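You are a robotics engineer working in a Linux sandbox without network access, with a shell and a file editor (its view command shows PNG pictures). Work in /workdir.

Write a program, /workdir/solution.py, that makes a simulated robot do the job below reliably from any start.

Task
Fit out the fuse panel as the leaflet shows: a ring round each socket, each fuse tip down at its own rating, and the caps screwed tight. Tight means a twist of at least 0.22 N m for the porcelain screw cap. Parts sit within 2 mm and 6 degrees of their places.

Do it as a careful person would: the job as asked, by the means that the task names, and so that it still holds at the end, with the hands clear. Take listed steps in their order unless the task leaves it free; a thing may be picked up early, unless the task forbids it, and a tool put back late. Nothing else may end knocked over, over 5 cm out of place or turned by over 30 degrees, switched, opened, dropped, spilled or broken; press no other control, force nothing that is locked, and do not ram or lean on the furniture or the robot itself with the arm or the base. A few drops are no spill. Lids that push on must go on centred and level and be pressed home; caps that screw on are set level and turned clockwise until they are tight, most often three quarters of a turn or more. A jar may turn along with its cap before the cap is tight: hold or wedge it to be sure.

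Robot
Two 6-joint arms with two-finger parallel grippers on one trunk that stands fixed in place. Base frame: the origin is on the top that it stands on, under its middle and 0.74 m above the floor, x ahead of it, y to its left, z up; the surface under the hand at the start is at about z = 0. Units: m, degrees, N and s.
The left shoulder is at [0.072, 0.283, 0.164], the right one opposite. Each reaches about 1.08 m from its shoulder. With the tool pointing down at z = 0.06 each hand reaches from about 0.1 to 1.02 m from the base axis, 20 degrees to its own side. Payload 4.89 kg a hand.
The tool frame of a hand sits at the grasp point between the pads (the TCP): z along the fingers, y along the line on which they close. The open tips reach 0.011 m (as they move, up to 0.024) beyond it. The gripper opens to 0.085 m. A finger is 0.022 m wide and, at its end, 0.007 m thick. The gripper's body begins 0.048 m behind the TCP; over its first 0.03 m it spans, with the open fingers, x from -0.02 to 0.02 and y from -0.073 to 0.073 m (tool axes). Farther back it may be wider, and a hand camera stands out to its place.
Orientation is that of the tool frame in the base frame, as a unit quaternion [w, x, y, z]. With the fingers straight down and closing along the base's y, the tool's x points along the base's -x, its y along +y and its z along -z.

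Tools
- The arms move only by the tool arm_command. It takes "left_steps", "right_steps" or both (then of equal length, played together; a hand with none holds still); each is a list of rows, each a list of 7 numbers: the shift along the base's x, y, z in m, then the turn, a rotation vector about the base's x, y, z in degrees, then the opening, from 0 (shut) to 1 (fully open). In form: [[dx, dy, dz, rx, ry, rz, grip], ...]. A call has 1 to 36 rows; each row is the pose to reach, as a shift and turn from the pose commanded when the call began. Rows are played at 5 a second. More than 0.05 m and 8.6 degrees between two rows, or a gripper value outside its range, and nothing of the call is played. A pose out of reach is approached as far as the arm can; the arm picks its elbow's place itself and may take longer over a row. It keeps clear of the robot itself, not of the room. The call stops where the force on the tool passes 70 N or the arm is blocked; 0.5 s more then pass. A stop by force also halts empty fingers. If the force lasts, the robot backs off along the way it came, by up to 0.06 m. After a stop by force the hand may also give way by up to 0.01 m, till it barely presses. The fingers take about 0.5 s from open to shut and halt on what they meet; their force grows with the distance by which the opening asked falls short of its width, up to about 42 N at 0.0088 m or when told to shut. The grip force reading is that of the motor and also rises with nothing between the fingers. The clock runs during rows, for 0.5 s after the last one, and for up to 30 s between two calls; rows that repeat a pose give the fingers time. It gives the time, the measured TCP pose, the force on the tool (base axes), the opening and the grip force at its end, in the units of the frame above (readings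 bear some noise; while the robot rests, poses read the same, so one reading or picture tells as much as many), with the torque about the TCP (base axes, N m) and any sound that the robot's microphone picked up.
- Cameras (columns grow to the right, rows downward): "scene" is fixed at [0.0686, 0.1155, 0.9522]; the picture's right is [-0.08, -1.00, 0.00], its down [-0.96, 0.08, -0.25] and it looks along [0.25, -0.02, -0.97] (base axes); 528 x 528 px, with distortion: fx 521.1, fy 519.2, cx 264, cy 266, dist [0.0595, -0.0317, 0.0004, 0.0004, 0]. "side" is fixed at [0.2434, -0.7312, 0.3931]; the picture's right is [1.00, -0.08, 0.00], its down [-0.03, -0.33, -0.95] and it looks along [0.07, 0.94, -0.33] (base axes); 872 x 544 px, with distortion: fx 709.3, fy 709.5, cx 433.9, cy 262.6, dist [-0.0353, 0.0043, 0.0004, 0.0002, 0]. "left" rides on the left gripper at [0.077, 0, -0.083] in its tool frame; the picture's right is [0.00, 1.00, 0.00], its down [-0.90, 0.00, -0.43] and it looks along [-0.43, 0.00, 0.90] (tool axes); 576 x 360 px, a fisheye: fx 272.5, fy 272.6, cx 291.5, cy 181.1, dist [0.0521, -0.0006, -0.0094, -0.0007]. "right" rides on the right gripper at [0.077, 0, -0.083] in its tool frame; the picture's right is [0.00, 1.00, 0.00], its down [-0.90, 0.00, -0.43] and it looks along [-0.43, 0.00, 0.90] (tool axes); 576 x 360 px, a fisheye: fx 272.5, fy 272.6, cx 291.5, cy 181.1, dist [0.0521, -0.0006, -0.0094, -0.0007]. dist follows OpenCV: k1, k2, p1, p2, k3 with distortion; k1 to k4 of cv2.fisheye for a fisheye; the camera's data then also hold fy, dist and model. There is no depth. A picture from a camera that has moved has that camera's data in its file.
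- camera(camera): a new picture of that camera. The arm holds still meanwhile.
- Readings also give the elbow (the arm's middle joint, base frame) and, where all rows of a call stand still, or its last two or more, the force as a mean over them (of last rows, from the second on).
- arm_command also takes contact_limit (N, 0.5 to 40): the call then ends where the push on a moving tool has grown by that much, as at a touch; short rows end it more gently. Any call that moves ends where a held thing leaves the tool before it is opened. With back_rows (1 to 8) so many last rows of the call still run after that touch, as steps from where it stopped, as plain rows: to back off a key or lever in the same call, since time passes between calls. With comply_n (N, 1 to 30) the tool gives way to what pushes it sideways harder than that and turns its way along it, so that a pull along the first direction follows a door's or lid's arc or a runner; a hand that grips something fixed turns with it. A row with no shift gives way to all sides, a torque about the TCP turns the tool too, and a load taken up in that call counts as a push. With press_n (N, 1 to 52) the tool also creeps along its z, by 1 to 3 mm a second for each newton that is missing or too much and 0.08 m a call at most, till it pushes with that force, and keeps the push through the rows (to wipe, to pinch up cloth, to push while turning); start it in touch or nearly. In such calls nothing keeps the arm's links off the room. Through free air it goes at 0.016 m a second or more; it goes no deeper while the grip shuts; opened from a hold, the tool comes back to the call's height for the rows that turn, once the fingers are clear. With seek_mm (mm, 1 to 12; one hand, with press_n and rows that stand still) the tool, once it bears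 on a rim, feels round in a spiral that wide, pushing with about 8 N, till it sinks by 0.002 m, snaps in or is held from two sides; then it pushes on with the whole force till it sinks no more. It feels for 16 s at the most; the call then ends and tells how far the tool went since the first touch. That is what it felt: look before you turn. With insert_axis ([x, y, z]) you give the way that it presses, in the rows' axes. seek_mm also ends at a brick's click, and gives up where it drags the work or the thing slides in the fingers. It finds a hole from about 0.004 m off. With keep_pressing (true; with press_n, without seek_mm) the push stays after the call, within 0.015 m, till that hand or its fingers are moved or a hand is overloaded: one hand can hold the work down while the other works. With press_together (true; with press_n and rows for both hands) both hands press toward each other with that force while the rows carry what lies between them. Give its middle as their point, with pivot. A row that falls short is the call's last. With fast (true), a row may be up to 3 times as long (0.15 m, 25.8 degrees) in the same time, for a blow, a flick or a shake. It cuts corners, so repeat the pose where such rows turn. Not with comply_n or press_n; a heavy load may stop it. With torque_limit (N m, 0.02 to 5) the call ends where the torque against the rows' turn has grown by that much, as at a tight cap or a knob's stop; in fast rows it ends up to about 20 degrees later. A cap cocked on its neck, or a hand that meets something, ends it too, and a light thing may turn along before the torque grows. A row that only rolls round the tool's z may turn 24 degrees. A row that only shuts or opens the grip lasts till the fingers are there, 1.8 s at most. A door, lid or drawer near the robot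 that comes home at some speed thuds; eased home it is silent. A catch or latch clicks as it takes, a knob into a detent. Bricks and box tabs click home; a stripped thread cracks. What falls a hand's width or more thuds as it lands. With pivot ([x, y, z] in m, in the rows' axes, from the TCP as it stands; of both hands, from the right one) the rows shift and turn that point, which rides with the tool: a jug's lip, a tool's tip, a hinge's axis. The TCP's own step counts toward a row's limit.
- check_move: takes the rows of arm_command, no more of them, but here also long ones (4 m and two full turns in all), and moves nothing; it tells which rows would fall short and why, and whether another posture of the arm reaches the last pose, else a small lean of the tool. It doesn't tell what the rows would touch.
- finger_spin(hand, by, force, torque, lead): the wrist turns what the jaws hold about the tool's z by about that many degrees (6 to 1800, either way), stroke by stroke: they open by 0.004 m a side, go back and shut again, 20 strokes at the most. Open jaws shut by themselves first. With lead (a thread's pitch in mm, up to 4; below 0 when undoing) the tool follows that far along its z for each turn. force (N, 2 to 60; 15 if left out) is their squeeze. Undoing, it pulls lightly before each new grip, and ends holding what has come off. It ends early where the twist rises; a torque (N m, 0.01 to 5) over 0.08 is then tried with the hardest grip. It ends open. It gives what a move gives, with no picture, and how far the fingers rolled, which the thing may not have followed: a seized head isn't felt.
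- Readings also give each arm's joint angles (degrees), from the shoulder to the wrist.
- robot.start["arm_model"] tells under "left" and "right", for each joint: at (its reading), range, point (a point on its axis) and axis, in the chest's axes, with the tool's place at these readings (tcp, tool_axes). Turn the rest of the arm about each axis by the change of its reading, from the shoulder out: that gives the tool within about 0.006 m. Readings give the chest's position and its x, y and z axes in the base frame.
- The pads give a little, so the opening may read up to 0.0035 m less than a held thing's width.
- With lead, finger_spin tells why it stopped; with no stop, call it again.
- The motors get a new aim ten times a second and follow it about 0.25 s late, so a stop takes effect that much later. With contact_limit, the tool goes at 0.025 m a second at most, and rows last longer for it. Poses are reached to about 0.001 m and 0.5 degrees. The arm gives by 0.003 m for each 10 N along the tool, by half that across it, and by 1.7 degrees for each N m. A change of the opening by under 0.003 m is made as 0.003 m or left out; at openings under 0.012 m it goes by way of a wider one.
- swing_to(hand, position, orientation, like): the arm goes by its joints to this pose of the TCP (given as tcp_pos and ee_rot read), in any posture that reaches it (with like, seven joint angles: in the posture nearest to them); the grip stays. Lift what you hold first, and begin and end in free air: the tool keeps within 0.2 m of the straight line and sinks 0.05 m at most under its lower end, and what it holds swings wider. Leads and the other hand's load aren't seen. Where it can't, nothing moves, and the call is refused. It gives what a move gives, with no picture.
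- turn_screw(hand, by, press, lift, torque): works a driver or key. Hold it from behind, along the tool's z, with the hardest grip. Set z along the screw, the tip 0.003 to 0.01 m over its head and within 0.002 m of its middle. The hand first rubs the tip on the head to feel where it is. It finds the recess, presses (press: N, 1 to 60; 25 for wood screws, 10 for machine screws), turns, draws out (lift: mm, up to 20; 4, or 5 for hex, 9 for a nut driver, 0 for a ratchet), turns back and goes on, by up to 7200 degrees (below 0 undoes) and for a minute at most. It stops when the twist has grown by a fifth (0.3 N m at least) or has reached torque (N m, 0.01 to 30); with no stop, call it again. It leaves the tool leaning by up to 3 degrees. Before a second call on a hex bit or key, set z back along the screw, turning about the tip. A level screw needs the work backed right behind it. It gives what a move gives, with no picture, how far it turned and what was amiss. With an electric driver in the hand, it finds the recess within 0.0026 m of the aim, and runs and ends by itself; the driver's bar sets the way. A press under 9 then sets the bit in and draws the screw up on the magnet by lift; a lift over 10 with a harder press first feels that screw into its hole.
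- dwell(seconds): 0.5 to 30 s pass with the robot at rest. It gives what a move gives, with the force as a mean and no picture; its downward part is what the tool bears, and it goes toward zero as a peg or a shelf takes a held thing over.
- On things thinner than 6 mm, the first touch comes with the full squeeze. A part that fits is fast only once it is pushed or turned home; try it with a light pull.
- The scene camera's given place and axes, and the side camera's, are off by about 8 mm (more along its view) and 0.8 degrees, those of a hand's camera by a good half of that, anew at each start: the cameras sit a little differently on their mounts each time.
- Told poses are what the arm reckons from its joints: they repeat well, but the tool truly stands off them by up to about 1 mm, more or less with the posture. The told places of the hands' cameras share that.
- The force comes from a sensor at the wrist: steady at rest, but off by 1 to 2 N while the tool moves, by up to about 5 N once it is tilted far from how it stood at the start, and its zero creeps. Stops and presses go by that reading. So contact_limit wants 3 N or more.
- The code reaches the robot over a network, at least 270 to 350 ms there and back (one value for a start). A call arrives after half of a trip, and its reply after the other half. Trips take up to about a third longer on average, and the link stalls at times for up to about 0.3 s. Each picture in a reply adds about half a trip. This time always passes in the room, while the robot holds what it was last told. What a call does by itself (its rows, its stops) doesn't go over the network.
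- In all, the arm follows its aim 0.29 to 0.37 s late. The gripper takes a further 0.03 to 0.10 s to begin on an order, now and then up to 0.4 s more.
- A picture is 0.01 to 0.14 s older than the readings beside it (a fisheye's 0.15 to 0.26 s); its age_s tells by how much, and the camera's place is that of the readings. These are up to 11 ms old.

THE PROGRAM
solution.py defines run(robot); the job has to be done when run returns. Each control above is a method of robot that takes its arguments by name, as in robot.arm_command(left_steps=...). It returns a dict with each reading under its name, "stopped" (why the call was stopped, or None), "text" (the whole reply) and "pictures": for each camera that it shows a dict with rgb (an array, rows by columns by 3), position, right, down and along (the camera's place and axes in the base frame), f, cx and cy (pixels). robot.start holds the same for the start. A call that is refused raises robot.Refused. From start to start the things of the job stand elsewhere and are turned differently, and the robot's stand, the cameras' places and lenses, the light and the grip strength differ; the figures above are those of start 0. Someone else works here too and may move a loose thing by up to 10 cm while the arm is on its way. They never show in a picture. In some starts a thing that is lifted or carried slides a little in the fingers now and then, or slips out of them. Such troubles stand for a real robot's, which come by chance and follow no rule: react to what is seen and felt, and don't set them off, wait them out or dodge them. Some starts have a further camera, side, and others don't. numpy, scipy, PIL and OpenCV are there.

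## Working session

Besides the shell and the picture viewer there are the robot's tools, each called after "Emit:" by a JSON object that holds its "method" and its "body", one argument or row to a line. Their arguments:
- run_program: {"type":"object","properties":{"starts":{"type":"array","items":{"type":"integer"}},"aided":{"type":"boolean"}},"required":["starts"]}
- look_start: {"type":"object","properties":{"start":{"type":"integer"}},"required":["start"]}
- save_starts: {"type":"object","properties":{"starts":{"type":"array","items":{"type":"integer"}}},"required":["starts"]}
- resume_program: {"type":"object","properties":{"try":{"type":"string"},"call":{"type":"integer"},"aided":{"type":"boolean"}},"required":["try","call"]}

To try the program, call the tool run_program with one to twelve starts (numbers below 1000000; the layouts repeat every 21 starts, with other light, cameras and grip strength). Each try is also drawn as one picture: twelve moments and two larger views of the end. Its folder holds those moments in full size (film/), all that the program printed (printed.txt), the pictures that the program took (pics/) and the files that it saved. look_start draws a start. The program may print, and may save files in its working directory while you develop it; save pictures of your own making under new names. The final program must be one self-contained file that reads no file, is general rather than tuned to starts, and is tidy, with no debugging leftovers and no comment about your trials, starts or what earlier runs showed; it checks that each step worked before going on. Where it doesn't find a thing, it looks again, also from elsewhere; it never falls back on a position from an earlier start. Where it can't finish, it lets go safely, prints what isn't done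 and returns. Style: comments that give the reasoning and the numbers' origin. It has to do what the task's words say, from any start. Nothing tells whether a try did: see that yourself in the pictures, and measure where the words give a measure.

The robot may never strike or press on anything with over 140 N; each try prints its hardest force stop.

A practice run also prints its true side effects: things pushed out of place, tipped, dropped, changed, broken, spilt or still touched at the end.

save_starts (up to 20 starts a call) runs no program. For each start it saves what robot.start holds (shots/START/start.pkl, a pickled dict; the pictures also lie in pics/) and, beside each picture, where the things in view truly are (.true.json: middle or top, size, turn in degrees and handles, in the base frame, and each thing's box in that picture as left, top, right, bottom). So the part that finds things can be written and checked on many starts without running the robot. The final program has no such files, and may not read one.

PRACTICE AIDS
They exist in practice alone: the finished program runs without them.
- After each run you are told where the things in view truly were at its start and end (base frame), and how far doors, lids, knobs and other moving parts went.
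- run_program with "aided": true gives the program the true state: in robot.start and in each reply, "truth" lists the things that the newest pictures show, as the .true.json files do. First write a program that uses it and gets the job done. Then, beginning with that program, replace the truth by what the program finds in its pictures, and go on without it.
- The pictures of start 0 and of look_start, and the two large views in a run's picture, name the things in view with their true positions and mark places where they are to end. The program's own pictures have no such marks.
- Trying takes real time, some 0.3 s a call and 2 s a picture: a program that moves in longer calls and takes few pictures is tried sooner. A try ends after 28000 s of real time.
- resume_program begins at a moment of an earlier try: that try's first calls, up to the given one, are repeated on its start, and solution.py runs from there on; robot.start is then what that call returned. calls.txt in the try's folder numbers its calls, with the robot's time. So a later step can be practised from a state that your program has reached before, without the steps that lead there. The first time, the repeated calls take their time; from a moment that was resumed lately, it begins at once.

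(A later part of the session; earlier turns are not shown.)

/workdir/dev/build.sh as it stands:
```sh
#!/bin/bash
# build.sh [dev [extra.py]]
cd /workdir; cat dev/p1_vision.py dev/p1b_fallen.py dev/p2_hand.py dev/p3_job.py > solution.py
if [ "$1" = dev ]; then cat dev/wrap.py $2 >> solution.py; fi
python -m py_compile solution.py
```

```bash
cd /workdir && cat dev/p3_job.py
```

```text
# ------------------------------------------------------------------ the job

CARRY_Z = .145   # at this height of the TCP a held part clears a cap on the panel
SURVEY_Z = .24   # from here a picture takes in about half a metre of bench
# Where to look from: first over the middle of the bench before the robot, then round about.
LOOKOUTS = ((.26, 0), (.26, .2), (.26, -.2), (.36, .12), (.36, -.12), (.2, .1), (.2, -.1),
            (.36, .3), (.36, -.3), (.24, .3), (.24, -.3))
BASE_ROOM = .34  # an arm works freely down on the bench from this far from its base on
TIGHT = .22      # N m, as the task asks


def named(kind, colour):
    return f'{RATINGS[colour]} fuse' if kind is FUSE else kind.name


class Job:
    def __init__(self, robot):
        self.robot = robot
        self.hands = Hand(robot, 'right'), Hand(robot, 'left')
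        self.hand = self.hands[0]
        self.panel = self.labels = None
        self.parts = []     # the loose parts as last seen
        self.taken = None   # kind of the part in the hand, and the pose that it was taken in
        self.begun = False  # whether any sleeve is covered yet

    # ---- looking

    def other_hand(self):
        return self.hands[1] if self.hand is self.hands[0] else self.hands[0]

    def use(self, hand):
        """Work on with this hand; the other one makes way first."""
        self.hands[hand is self.hands[0]].fold()
        hand.unfold()
        self.hand = hand
        if hand.mount is None:
            self.calibrate()

    def lookouts(self, first=None):
        """Pictures from one lookout after another, those nearest to `first` first."""
        hand = self.hand
        for xy in LOOKOUTS if first is None else sorted(LOOKOUTS, key=lambda xy: apart(xy, first)):
            # The hand turns outward at the sides, which keeps its camera over the bench.
            above, pose = hand.here(max(hand.aim[2], CARRY_Z)), [*xy, SURVEY_Z, 150 * xy[1], 0]
            if hand.reaches(above, pose):
                hand.go(above, pose, opening=None if self.taken else FULL_OPENING)
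                yield hand.look()

    def calibrate(self):
        """Find the panel, and from it how the hand's camera really sits (up to 1 cm and a degree off).

        Three close pictures with the wrist rolled 110 degrees between them give the roll axis,
        the one from the lookout gives the camera's height.
        """
        hand = self.hand
        for view in self.lookouts():
            rough = spot_panel(view)
            rough = rough and rough.fitted([view], (12, 8, 5, 3, 2), mount_leeway=(0, 0, .006, .01, .01, 0))
            if rough is None:
                continue
            view.set_mount(np.zeros(6))
            views, middle = [view], rough.socket(1)
            for roll, z in ((110, .135), (0, .12), (-110, .135)):
                pose = [*middle[:2], z, hand.heading(middle) + hand.sign * roll, 0]
                if hand.reaches(pose):
                    hand.go(pose)
                    views.append(hand.look())
            panel = rough.fitted(views, (20, 14, 9, 6, 4, 3, 3), sleeves=not self.begun,
                                 mount_leeway=(.003, .003, .006, .006, .006, .006))
            if len(views) < 3 or panel is None:
                continue
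            singly = [panel.fitted([view], (3, 2)) for view in views]
            labels = [panel.label(i, views) for i in range(3)]
            if all(p and apart(p.pose, panel.pose) < .0015 for p in singly) and set(labels) == set(RATINGS):
                hand.mount, self.panel, self.labels = view.mount, panel, labels
                self.note(view)
                return
        raise Trouble('the panel was not found')

    def refit_panel(self, view):
        """Update the panel's place from a close picture. False if it isn't there any more."""
        panel = self.panel.fitted([view], (7, 4, 3, 2))
        # A label that is hidden behind the held part or a finger looks dull, and doesn't count.
        if panel is None or any(panel.label(i, [view], .3) not in (None, self.labels[i]) for i in range(3)):
            return False
        self.panel = panel
        return True

    def refind_panel(self):
        for view in self.lookouts(self.panel.pose):
            panel = spot_panel(view)
            panel = panel and panel.fitted([view], (8, 5, 3, 2))
            if panel:
                self.panel = panel
                return
        raise Trouble('the panel was not found again')

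    def note(self, view):
        """Bring the list of loose parts up to date for what a picture covers; returns those in it."""
        seen = find_parts(view, self.panel)
        self.parts = seen + [part for part in self.parts
                             if all(apart(part.top, new.top) > .02 for new in seen)
                             and not (view.slant(part.top) < 38
                                      and view.sees(part.top + circle(part.kind.radius, 0)[0]).all())]
        return seen

    def choose(self, kind, colour):
        """The wanted part that is nearest to the robot; if none is known, the bench is searched."""
        wanted = lambda: [part for part in self.parts if part.kind is kind and part.colour == colour]
        if not wanted():
            for view in self.lookouts(self.hand.aim):
                self.note(view)
                if wanted():
                    break
            else:
                raise Trouble(f'no {named(kind, colour)} was found standing on the bench')
        return min(wanted(), key=lambda part: part.top[0])

    # ---- taking a part

    def room(self, part, pose):
        """Least distance from the open fingers at a pose to other parts and to the panel's sockets."""
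        things = [(other.top, other.kind.radius + .004 * (other.kind is FUSE))  # a fuse has its collar
                  for other in self.parts if apart(other.top, part.top) > .015]
        things += [(self.panel.socket(i, SLEEVE_Z), .036) for i in range(3)]
        room, tips = 1., pose[2] - part.kind.tips
        for top, radius in things:
            if top[2] > tips - .002:
                x, y, _ = np.abs((top - part.top) @ hand_frame(pose[3], 0))
                # A finger is 22 mm wide and 7 mm thick at its tip, and thickens by 0.4 mm a mm upward.
                back = part.kind.opening / 2 + .007 + .4 * max(0, top[2] - tips)
                room = min(room, np.hypot(max(0, x - .011), max(0, y - back, part.kind.radius - y)) - radius)
        return room

    def grasp_pose(self, part, failed):
        """The reachable grasp with room for the fingers and the least turning, unlike the failed ones."""
        hand, kind = self.hand, part.kind
        tips = part.top[2] - kind.depth
        if part.by_tray or apart(part.top, self.panel.pose) < .18:
            tips = max(tips, TRAY_RIM + .0015)  # stay above the tray's rim and the panel's plate
        to_base = self.other_hand().base - part.top
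        cramped = np.hypot(*to_base[:2]) < .2

        def cost(pose):
            cost = 50 * max(0, .008 - self.room(part, pose)) + abs(pose[3] - hand.yaw) / 2000 + abs(pose[4]) / 30
            cost += sum(np.exp(-((pose[3] - yaw + 90) % 180 - 90) ** 2 / 900)
                        for top, yaw in failed if apart(top, part.top) < .015) / 2
            # The camera belongs on the side away from the leaflet, or from the other arm's base.
            facing = np.degrees(np.arctan2(to_base[1], to_base[0])) if cramped else 0
            return cost + (1 - np.cos(np.radians(pose[3] - facing))) * (.3 if cramped else .08)

        poses = [np.array([*part.top[:2], tips + kind.tips, yaw, pitch])
                 for yaw in np.arange(-270, 271, 10) if abs(yaw - hand.heading(part.top)) < 155
                 for pitch in ((0, -6, -12) if cramped else (0,))]
        for pose in sorted(poses, key=cost)[:30]:
            if hand.reaches(hand.here(max(hand.aim[2], .125)), [*pose[:2], CARRY_Z, *pose[3:]], pose):
                return pose
        raise Trouble(f'the {named(kind, part.colour)} is out of reach')

    def pick(self, kind, colour):
        """Take such a part and lift it. Returns how it sits in the hand, as find_held() does."""
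        failed = []
        for _ in range(10):
            part = self.choose(kind, colour)
            self.use(self.hand if apart(part.top, self.hand.base) > BASE_ROOM else self.other_hand())
            hand = self.hand
            pose = self.grasp_pose(part, failed)
            hand.go(hand.here(max(hand.aim[2], .125)), [*pose[:2], .125, *pose[3:]],
                    pose + [0, 0, .06, 0, 0], opening=kind.opening)

            # Look again from close by: the part or a neighbour may have been moved.
            room, earlier = self.room(part, pose), part
            part = next((p for p in self.note(hand.look()) if p.kind is kind and p.colour == colour
                         and apart(p.top, earlier.top) < .008), None)
            if part is None:
                failed.append((earlier.top, pose[3]))
                continue
            if (self.room(part, pose) < min(room - .003, .004) or part.by_tray > earlier.by_tray
                    or abs(part.top[2] - earlier.top[2]) > .002):
                continue
            pose[:2] = part.top[:2]
            grasp = self.take(kind, part.top, pose)
            if grasp is not None:
                self.parts.remove(part)
                return grasp
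            failed.append((part.top, pose[3]))
        raise Trouble(f'the {named(kind, colour)} could not be taken')

    def take(self, kind, top, pose):
        """Come down round a part, grip and lift it. If anything is amiss, leave it and return None."""
        hand = self.hand
        hand.go(pose + [0, 0, kind.depth + .012, 0, 0], opening=kind.opening)
        hand.feel(pose, 5)
        if not hand.stopped:
            view = hand.look()
            frame = view.tool @ DOWN
            # The pads will bring the part to the middle between them.
            grasp = np.array([*((top - view.tcp) @ frame * [1, 0, 1]), np.degrees(np.arcsin(frame[2, 0]))])
            seen = find_held(view, kind, grasp)
            if seen is not None and np.linalg.norm(seen[:3] - grasp[:3]) < .004:
                hand.jaws(0)
                if hand.holds(kind):
                    self.taken, self.last_grasp = (kind, pose), pose
                    hand.go(hand.here(CARRY_Z))
                    return grasp
                hand.jaws(kind.opening)
        hand.go(hand.here(pose[2] + .06))
        return None

    def let_go(self, kind):
        self.hand.jaws(kind.opening - .003)
        self.taken = None
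        self.hand.go(self.hand.here(.128))

    def recover(self):
        """After a trouble: set a part that is still held back where it was taken, and lift the hand clear."""
        hand = self.hand
        if self.taken and hand.gap > .01:
            kind, pose = self.taken
            hand.go(hand.here(CARRY_Z), [*pose[:2], CARRY_Z, *pose[3:]])
            hand.feel(pose - [0, 0, .002, 0, 0])
            self.let_go(kind)
        self.taken = None
        hand.go(hand.here(max(hand.aim[2], CARRY_Z)), opening=max(hand.opening, .04))

    # ---- fitting a part

    def pose_over(self, index, grasp, yaw, top_z):
        """The hand's pose that holds a part upright over a socket, with its top at this height."""
        return np.array([*(self.panel.socket(index, top_z) - hand_frame(yaw, -grasp[3]) @ grasp[:3]), yaw, -grasp[3]])

    def bring(self, kind, index, grasp):
        """Hover over a socket until one picture shows both the panel and the held part where expected."""
        hand = self.hand
        for attempt in range(6):
            # With the hand along the panel, the camera has the most of it in sight.
            # A glint or glare is left behind by turning.
            yaws = [self.panel.yaw + 35 * (attempt // 2) + turned for turned in range(-540, 541, 30)]
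            yaws = [yaw for yaw in yaws if abs(yaw - hand.heading(self.panel.socket(index))) < 110]
            yaws.sort(key=lambda yaw: abs(yaw - hand.yaw) / 400
                      + abs(np.sin(np.radians(yaw - self.panel.yaw - 35 * (attempt // 2)))))
            for yaw in yaws:
                seat = self.pose_over(index, grasp, yaw, kind.seat)
                over = [*seat[:2], CARRY_Z, *seat[3:]]
                if hand.reaches(over, seat):
                    break
            else:
                raise Trouble('the socket is out of reach')
            hand.go(over)
            if not hand.holds(kind):
                raise Trouble(f'the {kind.name} has slipped out of the fingers')
            view = hand.look()
            seen = find_held(view, kind, grasp)
            if not self.refit_panel(view):
                self.refind_panel()
            elif seen is not None:
                grasp, before = seen, seat
                seat = self.pose_over(index, grasp, yaw, kind.seat)
                if apart(seat, before) < .004 and abs(seat[4] - before[4]) < 3:
                    return grasp, seat
        raise Trouble(f'the {kind.name} could not be lined up with its socket')

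    def insert(self, kind, index, grasp):
        """Lower the held part into its socket."""
        hand = self.hand
        for _ in range(3):
            grasp, seat = self.bring(kind, index, grasp)
            entry = seat[2] + SLEEVE_Z - (kind.seat - kind.height)  # where the part's foot meets the sleeve
            hand.go([*seat[:2], entry + .012, *seat[3:]])
            # The fingers don't fit into the sleeve: a fuse is let go for its last few millimetres.
            lowest = max(seat[2] - .003, SLEEVE_Z + kind.tips + .0015) if kind is FUSE else seat[2] - .003
            hand.feel([*seat[:2], lowest, *seat[3:]])
            slack = {RING: .004, FUSE: lowest - seat[2] + .004, CAP: .0015}[kind]
            if hand.holds(kind) and seat[2] + slack < hand.pos[2] < entry + .003:
                hand.play(hand.rows([hand.here()] * 2), press_n=6, seek_mm=3)
            if not hand.holds(kind):
                raise Trouble(f'the {kind.name} has slipped out of the fingers')
            if hand.pos[2] < seat[2] + slack + .002 * (kind is CAP):
                return
            hand.go(hand.here(CARRY_Z))
        raise Trouble(f'the {kind.name} does not go into its socket')

    def spin(self, by, **options):
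        """Turn the cap between the fingers; one call lasts for about three turns."""
        hand = self.hand
        hand.read(self.robot.finger_spin(hand=hand.side, by=by, force=20,
                                         lead=float(np.copysign(PITCH * 1000, by)), **options))
        hand.opening = 0 if hand.gap < 2 * CAP.radius + .003 else hand.gap

    def screw(self, index):
        """Run a cap down its thread and measure the twist that it then withstands."""
        hand, socket = self.hand, self.panel.socket(index)
        if abs(hand.pitch) > 1.5 or apart(hand.pos, socket) > .002:  # it has to turn about its own axis
            hand.jaws(CAP.opening)
            hand.go([*socket[:2], CAP.seat + CAP.tips - CAP.depth, hand.yaw, 0])
        self.taken = None
        for _ in range(4):
            self.spin(1500, torque=1.6 * TIGHT)
            if hand.stopped:
                break
        # The pads carry little twist on the corners of the cap's flats, which come every
        # 30 degrees. So the wrist goes on in small steps until half as much again as asked is read.
        hand.go([*hand.aim[:3], max(hand.yaw, hand.heading(socket) - 110), 0], opening=CAP.opening)
        zero, twist = hand.moment[2], 0.
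        hand.jaws(0)
        for _ in range(22 if hand.holds(CAP) else 0):
            hand.play([[0, 0, 0, 0, 0, -2, 0]] * 3)
            twist = max(twist, hand.moment[2] - zero)
            if twist > 1.5 * TIGHT:
                break
        return twist

    def looks_seated(self, kind, index):
        """Look whether the part is home in its socket; if in doubt, again from another side."""
        hand = self.hand
        for attempt in range(2):
            socket = self.panel.socket(index)
            if attempt:
                hand.go([*socket[:2], .128, hand.heading(socket) + (50 if hand.yaw < hand.heading(socket) else -50), 0])
            view = hand.look()
            if not self.refit_panel(view):
                self.refind_panel()
            elif (ring_is_seated(view, self.panel.socket(index)) if kind is RING else
                  is_seated(view, kind, self.panel.socket(index, kind.home),
                            self.labels[index] if kind is FUSE else None)):
                return True
        return False

    def feel_top(self, kind, index):
        """The height of the part's top in a socket as the fingertips feel it, or None if it isn't there."""
        hand, socket = self.hand, self.panel.socket(index)
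        yaw = np.clip(hand.yaw, hand.heading(socket) - 110, hand.heading(socket) + 110)
        opening, tips = (.038, CAP.tips) if kind is RING else (.004, FUSE.tips)  # astride the sleeve, or shut
        hand.go(hand.here(max(hand.aim[2], CARRY_Z)), [*socket[:2], CARRY_Z, yaw, 0], opening=opening)
        hand.feel(hand.here(kind.home + tips - .005))
        top = hand.pos[2] - tips if hand.stopped else None
        hand.go(hand.here(CARRY_Z))
        return top

    def take_out(self, kind, index, top):
        """Lift a part that sits badly out of its socket again. Returns how it sits in the hand, or None."""
        hand = self.hand
        tips = max(top - kind.depth, SLEEVE_Z + .0015 if kind is FUSE else BLOCK_Z + .002)
        hand.go(hand.here(top + kind.tips + .01), opening=kind.opening)
        hand.feel(hand.here(tips + kind.tips), 5)
        if not hand.stopped:
            hand.jaws(0)
            for _ in range(3 if kind is CAP and hand.holds(kind) else 0):
                self.spin(-1500)
                if hand.holds(kind):
                    break
        if not hand.holds(kind):
            self.let_go(kind)
            return None
        self.taken = kind, self.last_grasp
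        hand.go(hand.here(CARRY_Z))
        return np.array([0, 0, top - tips - kind.tips, 0])

    def fit(self, kind, index):
        """One step of the job, tried again until it is seen or felt to be done."""
        colour, grasp = self.labels[index] if kind is FUSE else None, None
        for _ in range(5):
            try:
                self.insert(kind, index, self.pick(kind, colour) if grasp is None else grasp)
                twist = self.screw(index) if kind is CAP else None
                self.let_go(kind)
                top = kind.home if self.looks_seated(kind, index) else self.feel_top(kind, index)
                if top is not None and abs(top - kind.home) < .002 and (twist is None or twist > 1.15 * TIGHT):
                    return
                print(f'The {named(kind, colour)} is not home in socket {index + 1}.')
                grasp = None if top is None else self.take_out(kind, index, top)
            except (Trouble, self.robot.Refused) as trouble:
                print(f'Socket {index + 1}: {trouble}.')
                grasp = None
                self.recover()
        raise Trouble(f'the {named(kind, colour)} could not be fitted')

    def work(self):
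        """Do the steps in their order; returns those that are left."""
        steps = [(kind, index) for kind in (RING, FUSE, CAP) for index in range(3)]
        try:
            self.use(self.hands[0])
            while steps:
                self.fit(*steps[0])
                self.begun = True
                steps.pop(0)
        except (Trouble, self.robot.Refused) as trouble:
            print(f'Giving up: {trouble}.')
        try:
            self.recover()
            self.hand.go(self.hand.here(max(self.hand.aim[2], SURVEY_Z)))
        except (Trouble, self.robot.Refused) as trouble:
            print(f'The hand is not clear: {trouble}.')
        return steps


def run(robot):
    left = Job(robot).work()
    if left:
        print('Not done:', ', '.join(f'{kind.name} in socket {index + 1}' for kind, index in left))
    else:
        print('All three sockets have their ring, their fuse and a tight cap.')
```

```bash
cd /workdir && cat dev/wrap.py dev/x_drop.py dev/mkdrop.py dev/t_fall.py dev/rl.py dev/sum.py; ls; ls runs 2>/dev/null | tail -30
```

```text
# ---- development wrapper
import pickle as _pk, time as _tm, builtins as _b, traceback as _tb, inspect as _in
_LOG=[]
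def note(*a):
    with open('notes.txt','a') as f: _b.print(*a,file=f)
class _Spy:
    def __init__(s,r): s.r=r; s.start=r.start; s.Refused=r.Refused; s.n=0; s.t=0; s.last=None
    def __getattr__(s,name):
        def call(**kw):
            who='>'.join([f.function for f in _in.stack(0)[1:7] if f.function not in('call','play','run','_run','work','<module>')][::-1][-3:])
            try: r=getattr(s.r,name)(**kw)
            except s.r.Refused as e: note('REFUSED',name,who,e); raise
            s.n+=1
            if name=='camera': _LOG.append(dict(n=s.n,who=who,pic=r['pictures'][kw['camera']],side=kw['camera'],last=s.last,truth=r.get('truth'))); note(s.n,'camera',who)
            elif name=='check_move':
                if 'every row' not in r['text']: note(s.n,'check',who,r['text'][:230].replace('\n',' '))
            else:
                h=kw.get('hand') or ('left' if 'left_steps' in kw else 'right'); s.last={k:v for k,v in r.items() if k not in('pictures','truth')}
                y=Rotation.from_quat(np.roll(r[h+'_ee_rot'],-1)).as_matrix()[:,1]
                opt={k:v for k,v in kw.items() if not k.endswith('steps') and k not in('position','orientation','like','hand')}
                extra={k:v for k,v in r.items() if not k.startswith(('left','right','chest','time','stopped','text','truth','pictures'))}
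                note(s.n,'t%.0f'%r['time'],h[0],who,np.round(np.array(r[h+'_tcp_pos'])*1000,1),'yaw %.0f'%np.degrees(np.arctan2(-y[0],y[1])),'gap %.1f'%(r[h+'_finger_gap']*1000),'F',r[h+'_ft_force'],'Mz',r[h+'_moment'][2],opt or '',(r['stopped'] or '')[:60],extra or '',
                     ('| '+' '.join(l for l in r['text'].split('\n') if not l.startswith(('left_','right_','chest','time')))[:400]) if name=='finger_spin' or 'seek_mm' in kw else '')
            return r
        return call
_run=run
def run(robot):
    try: (globals().get('experiment') or _run)(_Spy(robot))
    except Exception: note(_tb.format_exc()); _b.print(_tb.format_exc()[-600:])
    finally: _pk.dump(_LOG,open('log.pkl','wb'))
def _trace(owner,name,fmt):
    f=getattr(owner,name) if owner else globals()[name]
    def g(*a,**k):
        r=f(*a,**k); note('   #',name,fmt(r,*a)); return r
    setattr(owner,name,g) if owner else globals().__setitem__(name,g)
_mm=lambda v:None if v is None else np.round(np.array(v)*([1000]*3+[1])[:len(v)],1)
_trace(None,'find_held',lambda r,v,k,g:f'{k.name} {_mm(g)} '+('same' if r is g else f'CHANGED {_mm(r)}'))
_trace(Job,'refit_panel',lambda r,s,v:f'{_mm(s.panel.pose[:2])} {s.panel.yaw:.1f}' if r else 'FAILED')
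_trace(Job,'looks_seated',lambda r,*a:'ok' if r else 'FAILED')
_trace(Job,'feel_top',lambda r,*a:r)
_trace(Job,'screw',lambda r,*a:'twist %.2f'%r)
_trace(Job,'note',lambda r,*a:' '.join(f'{p.colour or p.kind.name}{_mm(p.top)}' for p in r))

def experiment(robot):
    job=Job(robot); rng=np.random.default_rng(int(abs(robot.start['left_tcp_pos'][0]*1e4))+int(robot.start['pictures']['left']['rgb'].sum())%1000)
    job.use(job.hands[0]); out=[]
    NM={'red':'ten amp','blue':'twenty amp','yellow':'twenty-five amp'}
    for kind,colour in [(FUSE,'blue'),(RING,None),(FUSE,'red'),(RING,None),(FUSE,'yellow'),(CAP,None),(CAP,None),(CAP,None)]:
        try:
            job.parts=[p for p in job.parts if all(apart(p.top,o)>.03 for o in out)]
            job.pick(kind,colour); h=job.hand; u=rng.random()
            f=0 if u<.5 else rng.uniform(.1,1)
            xy=h.aim[:2]+f*(job.panel.socket(rng.integers(3))[:2]-h.aim[:2])+rng.normal(0,.004,2)
            h.go([*xy,rng.uniform(.10,.145) if f==0 else .145,h.yaw,rng.uniform(-12,12)])
            d=rng.normal(0,.012,2)*(f>0); h.opening=.085
            h.play([[*(d*k),0,0,0,0,1] for k in (1,2,3)]); job.taken=None
            h.go([*h.aim[:2],SURVEY_Z,150*h.aim[1],0]); note('DROP',kind.name,colour)
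            def pic(tag):
                h.look(); _LOG[-1]['who']=f'{tag} {kind.name} {colour}'; return _LOG[-1]['truth']
            T=pic('survey'); name=NM.get(colour,'porcelain ring' if kind is RING else 'screw cap')
            T=[t for t in T if name in t['name'] and all(apart(t['centre'],o)>.01 for o in out) and (kind is FUSE or all(apart(t['centre'],p.top)>.004 for p in job.parts))]
            if not T: print('gone',name); continue
            t=min(T,key=lambda t:apart(t['centre'],h.pos)); c=np.array(t['centre']); out.append(c); print(name,c,t['tilt'],'%.3f'%apart(c,xy))
            for roll in (100,0,-100):
                pose=[*(c[:2]+rng.normal(0,.004,2)),.125,h.heading(c)+roll,0]
                if h.reaches(pose): h.go(pose); pic('close'); _LOG[-1]['target']=t
        except Trouble as e: print(e); job.recover()
import sys; sys.path.insert(0,"/workdir/dev")
from rl import *
S=[]
for d in sorted(glob.glob('/workdir/runs/016_*')):
    run=d.split('/')[-1]; V=load(run); pan=calib(V); L=pickle.load(open(d+'/log.pkl','rb'))
    for v,e in zip(V,L):
        if v.who.startswith('survey'): cur=dict(run=run,kind=v.who.split()[1],colour=v.who.split()[2],survey=v,close=[],panel=pan[v.side],t=None); S.append(cur)
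        if v.who.startswith('close'):
            cur['close'].append(v); t=e['target']; cur['t']=min([u for u in e['truth'] if u['name']==t['name']] or [t],key=lambda u:apart(u['centre'],t['centre']))
S=[s for s in S if s['t']]
for s in S:
    for v in [s['survey']]+s['close']: v.rgb=None
pickle.dump(S,open('/tmp/drop.pkl','wb')); print(len(S))
import sys; sys.path.insert(0,"/workdir/dev")
from rl import *
import time
S=drops(); ims=[]; rng=np.random.default_rng(1); E=[]
def outline_pts(kind,m,a):
    e1=np.cross(a,[.3,.5,.1]); e1/=np.linalg.norm(e1); e2=np.cross(a,e1); t=np.linspace(0,6.3,40)[:,None]
    return [m+a*(kind.height/2-d)+r*(np.cos(t)*e1+np.sin(t)*e2) for d,r in zip(*PROFILES[kind])]
for i,s in enumerate(S):
    c=np.array(s['t']['centre']); k=s['kind']; t0=time.time(); vs=[s['close'][0],s['close'][-1]] if len(sys.argv)<2 else s['close']
    m,a,q=Finder(k,s['colour'],vs).settle(c+rng.normal(0,.004,3),.006,12)
    tilt=np.degrees(np.arccos(a[2])); tt=s['t']['tilt']
    if k is RING: tilt=min(tilt,180-tilt); tt=min(tt,180-tt)
    e=np.linalg.norm(m-c)*1000; E.append((e,abs(tilt-tt),q))
    if e>2 or abs(tilt-tt)>6 or q<.4:
        print(i,k.name,s['colour'],(m-c)*1000,'tilt %.0f/%.0f q %.2f'%(tilt,tt,q),'%.1fs'%(time.time()-t0))
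        im,f=crop(vs[0],c,45)
        for P_ in outline_pts(k,m,a): cv2.polylines(im,[(f(P_)*16).astype(np.int32)],False,(0,255,0),1,cv2.LINE_AA,4)
        cv2.putText(im,str(i),(3,15),0,.55,(255,255,0),2); ims.append(im)
print(np.percentile(E,[10,50,90],axis=0)); sheet(ims,7)
# load a dev run's pictures as Views, calibrated as the program does
import pickle,sys,glob,re,numpy as np,cv2
sys.path.insert(0,'/workdir/dev')
from sheet import sheet
import p1_vision as P
from p1_vision import *
np.set_printoptions(precision=2,suppress=True,linewidth=170)
def load(run):
    L=pickle.load(open(f'/workdir/runs/{run}/log.pkl','rb')); nom={}; out=[]
    for e in L:
        s=e['side']; pos=np.array(e['last'][s+'_tcp_pos']); R=Rotation.from_quat(np.roll(e['last'][s+'_ee_rot'],-1)).as_matrix()
        if s not in nom: nom[s]=((e['pic']['position']-pos)@R,R.T@picture_axes(e['pic']))
        v=View(e['pic'],pos,e['last'][s+'_finger_gap'],nom[s],np.zeros(6)); v.n=e['n']; v.who=e['who']; v.side=s; v.truth=e.get('truth'); v.raw=e['pic']['rgb']; out.append(v)
    return out
def calib(V):
    pan={}
    for s in('right','left'):
        vs=[v for v in V if v.side==s]; c=[v for v in vs if 'calibrate' in v.who][-4:]
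        if not c: continue
        p=spot_panel(c[0]).fitted([c[0]],(12,8,5,3,2),mount_leeway=(0,0,.006,.01,.01,0)); c[0].set_mount(np.zeros(6))
        pan[s]=p.fitted(c,(20,14,9,6,4,3,3),s=='right',(.003,.003,.006,.006,.006,.006))
        for v in vs: v.set_mount(c[0].mount)
    return pan
def overlay(v,pts,k=2,col=(0,255,0)):
    im=cv2.resize(v.raw,None,fx=k,fy=k,interpolation=cv2.INTER_CUBIC)
    for p,s in zip(v.project(pts),v.sees(pts)):
        a=(p+.5)*k-.5; cv2.circle(im,tuple(int(x*16) for x in a),16,col if s else (255,0,255),-1,cv2.LINE_AA,4)
    cv2.putText(im,f'{v.n} {v.who}',(5,20),0,.6,(255,255,0),2)
    return im
def panel_pts(p,v): return p.point(panel_outline((v.place-p.pose[:3])@turn(p.pose[3:]),False)[:,:3])
def drops():
    S=pickle.load(open('/tmp/drop.pkl','rb'))
    for s in S:
        for v in [s['survey']]+s['close']: v.rgb=cv2.GaussianBlur(v.raw.astype(np.float32),(0,0),.6)
        s['kind']={'ring':RING,'fuse':FUSE,'cap':CAP}[s['kind']]; s['colour']=None if s['colour']=='None' else s['colour']
    return S
def crop(v,c,r=60,k=2,im=None):
    u=v.project(np.array(c)); M=np.float32([[k,0,r*k-(u[0]+.5)*k+.5*k],[0,k,r*k-(u[1]+.5)*k+.5*k]])
    return cv2.warpAffine(v.raw if im is None else im,M,(2*r*k,2*r*k),flags=cv2.INTER_CUBIC),(lambda p:v.project(p)*k+M[:,2])
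exec(open('/workdir/dev/p1b_fallen.py').read())
# summary of a batch of dev runs
import sys,glob,re
for d in sorted(glob.glob(f'/workdir/runs/{sys.argv[1]}_*'),key=lambda d:int(d.split('start')[1])):
    try: N=open(d+'/notes.txt').read().split('\n')
    except: print(d,'no notes'); continue
    c=lambda p:sum(bool(re.search(p,l)) for l in N)
    print(d.split('/')[-1],'seek',c("'seek_mm'"),'changed',c(r'CHANGED \['),'heldNone',c('CHANGED None'),'refitF',c('refit_panel FAILED'),'seatF',c('looks_seated FAILED'),'picklooks',c('camera.*fit>pick>look'),'bringlooks',c('camera.*bring>look'),'seatlooks',c('camera.*looks_seated>look'),'cal',c('camera.*calibrate>lookouts'),'tw',[l.split()[-1] for l in N if '# screw' in l],'REF',c('REFUSED'),'|',open(d+'/printed.txt').read().replace('All three sockets have their ring, their fuse and a tight cap.','OK').replace('\n',' ')[:400])
__pycache__
dev
pics
runs
shots
solution.py
start0
view
011_start60
012_start0
012_start1
012_start2
012_start3
013_start1
014_start10
014_start3
014_start4
014_start46
014_start5
014_start6
014_start7
014_start8
015_start10
015_start3
015_start4
015_start46
015_start49
015_start6
015_start7
015_start8
016_start0
016_start1
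016_start2
016_start3
016_start5
016_start6
016_start7
016_start8
```

```bash
cd /workdir && dev/build.sh dev && echo ok
```

```text
ok
```

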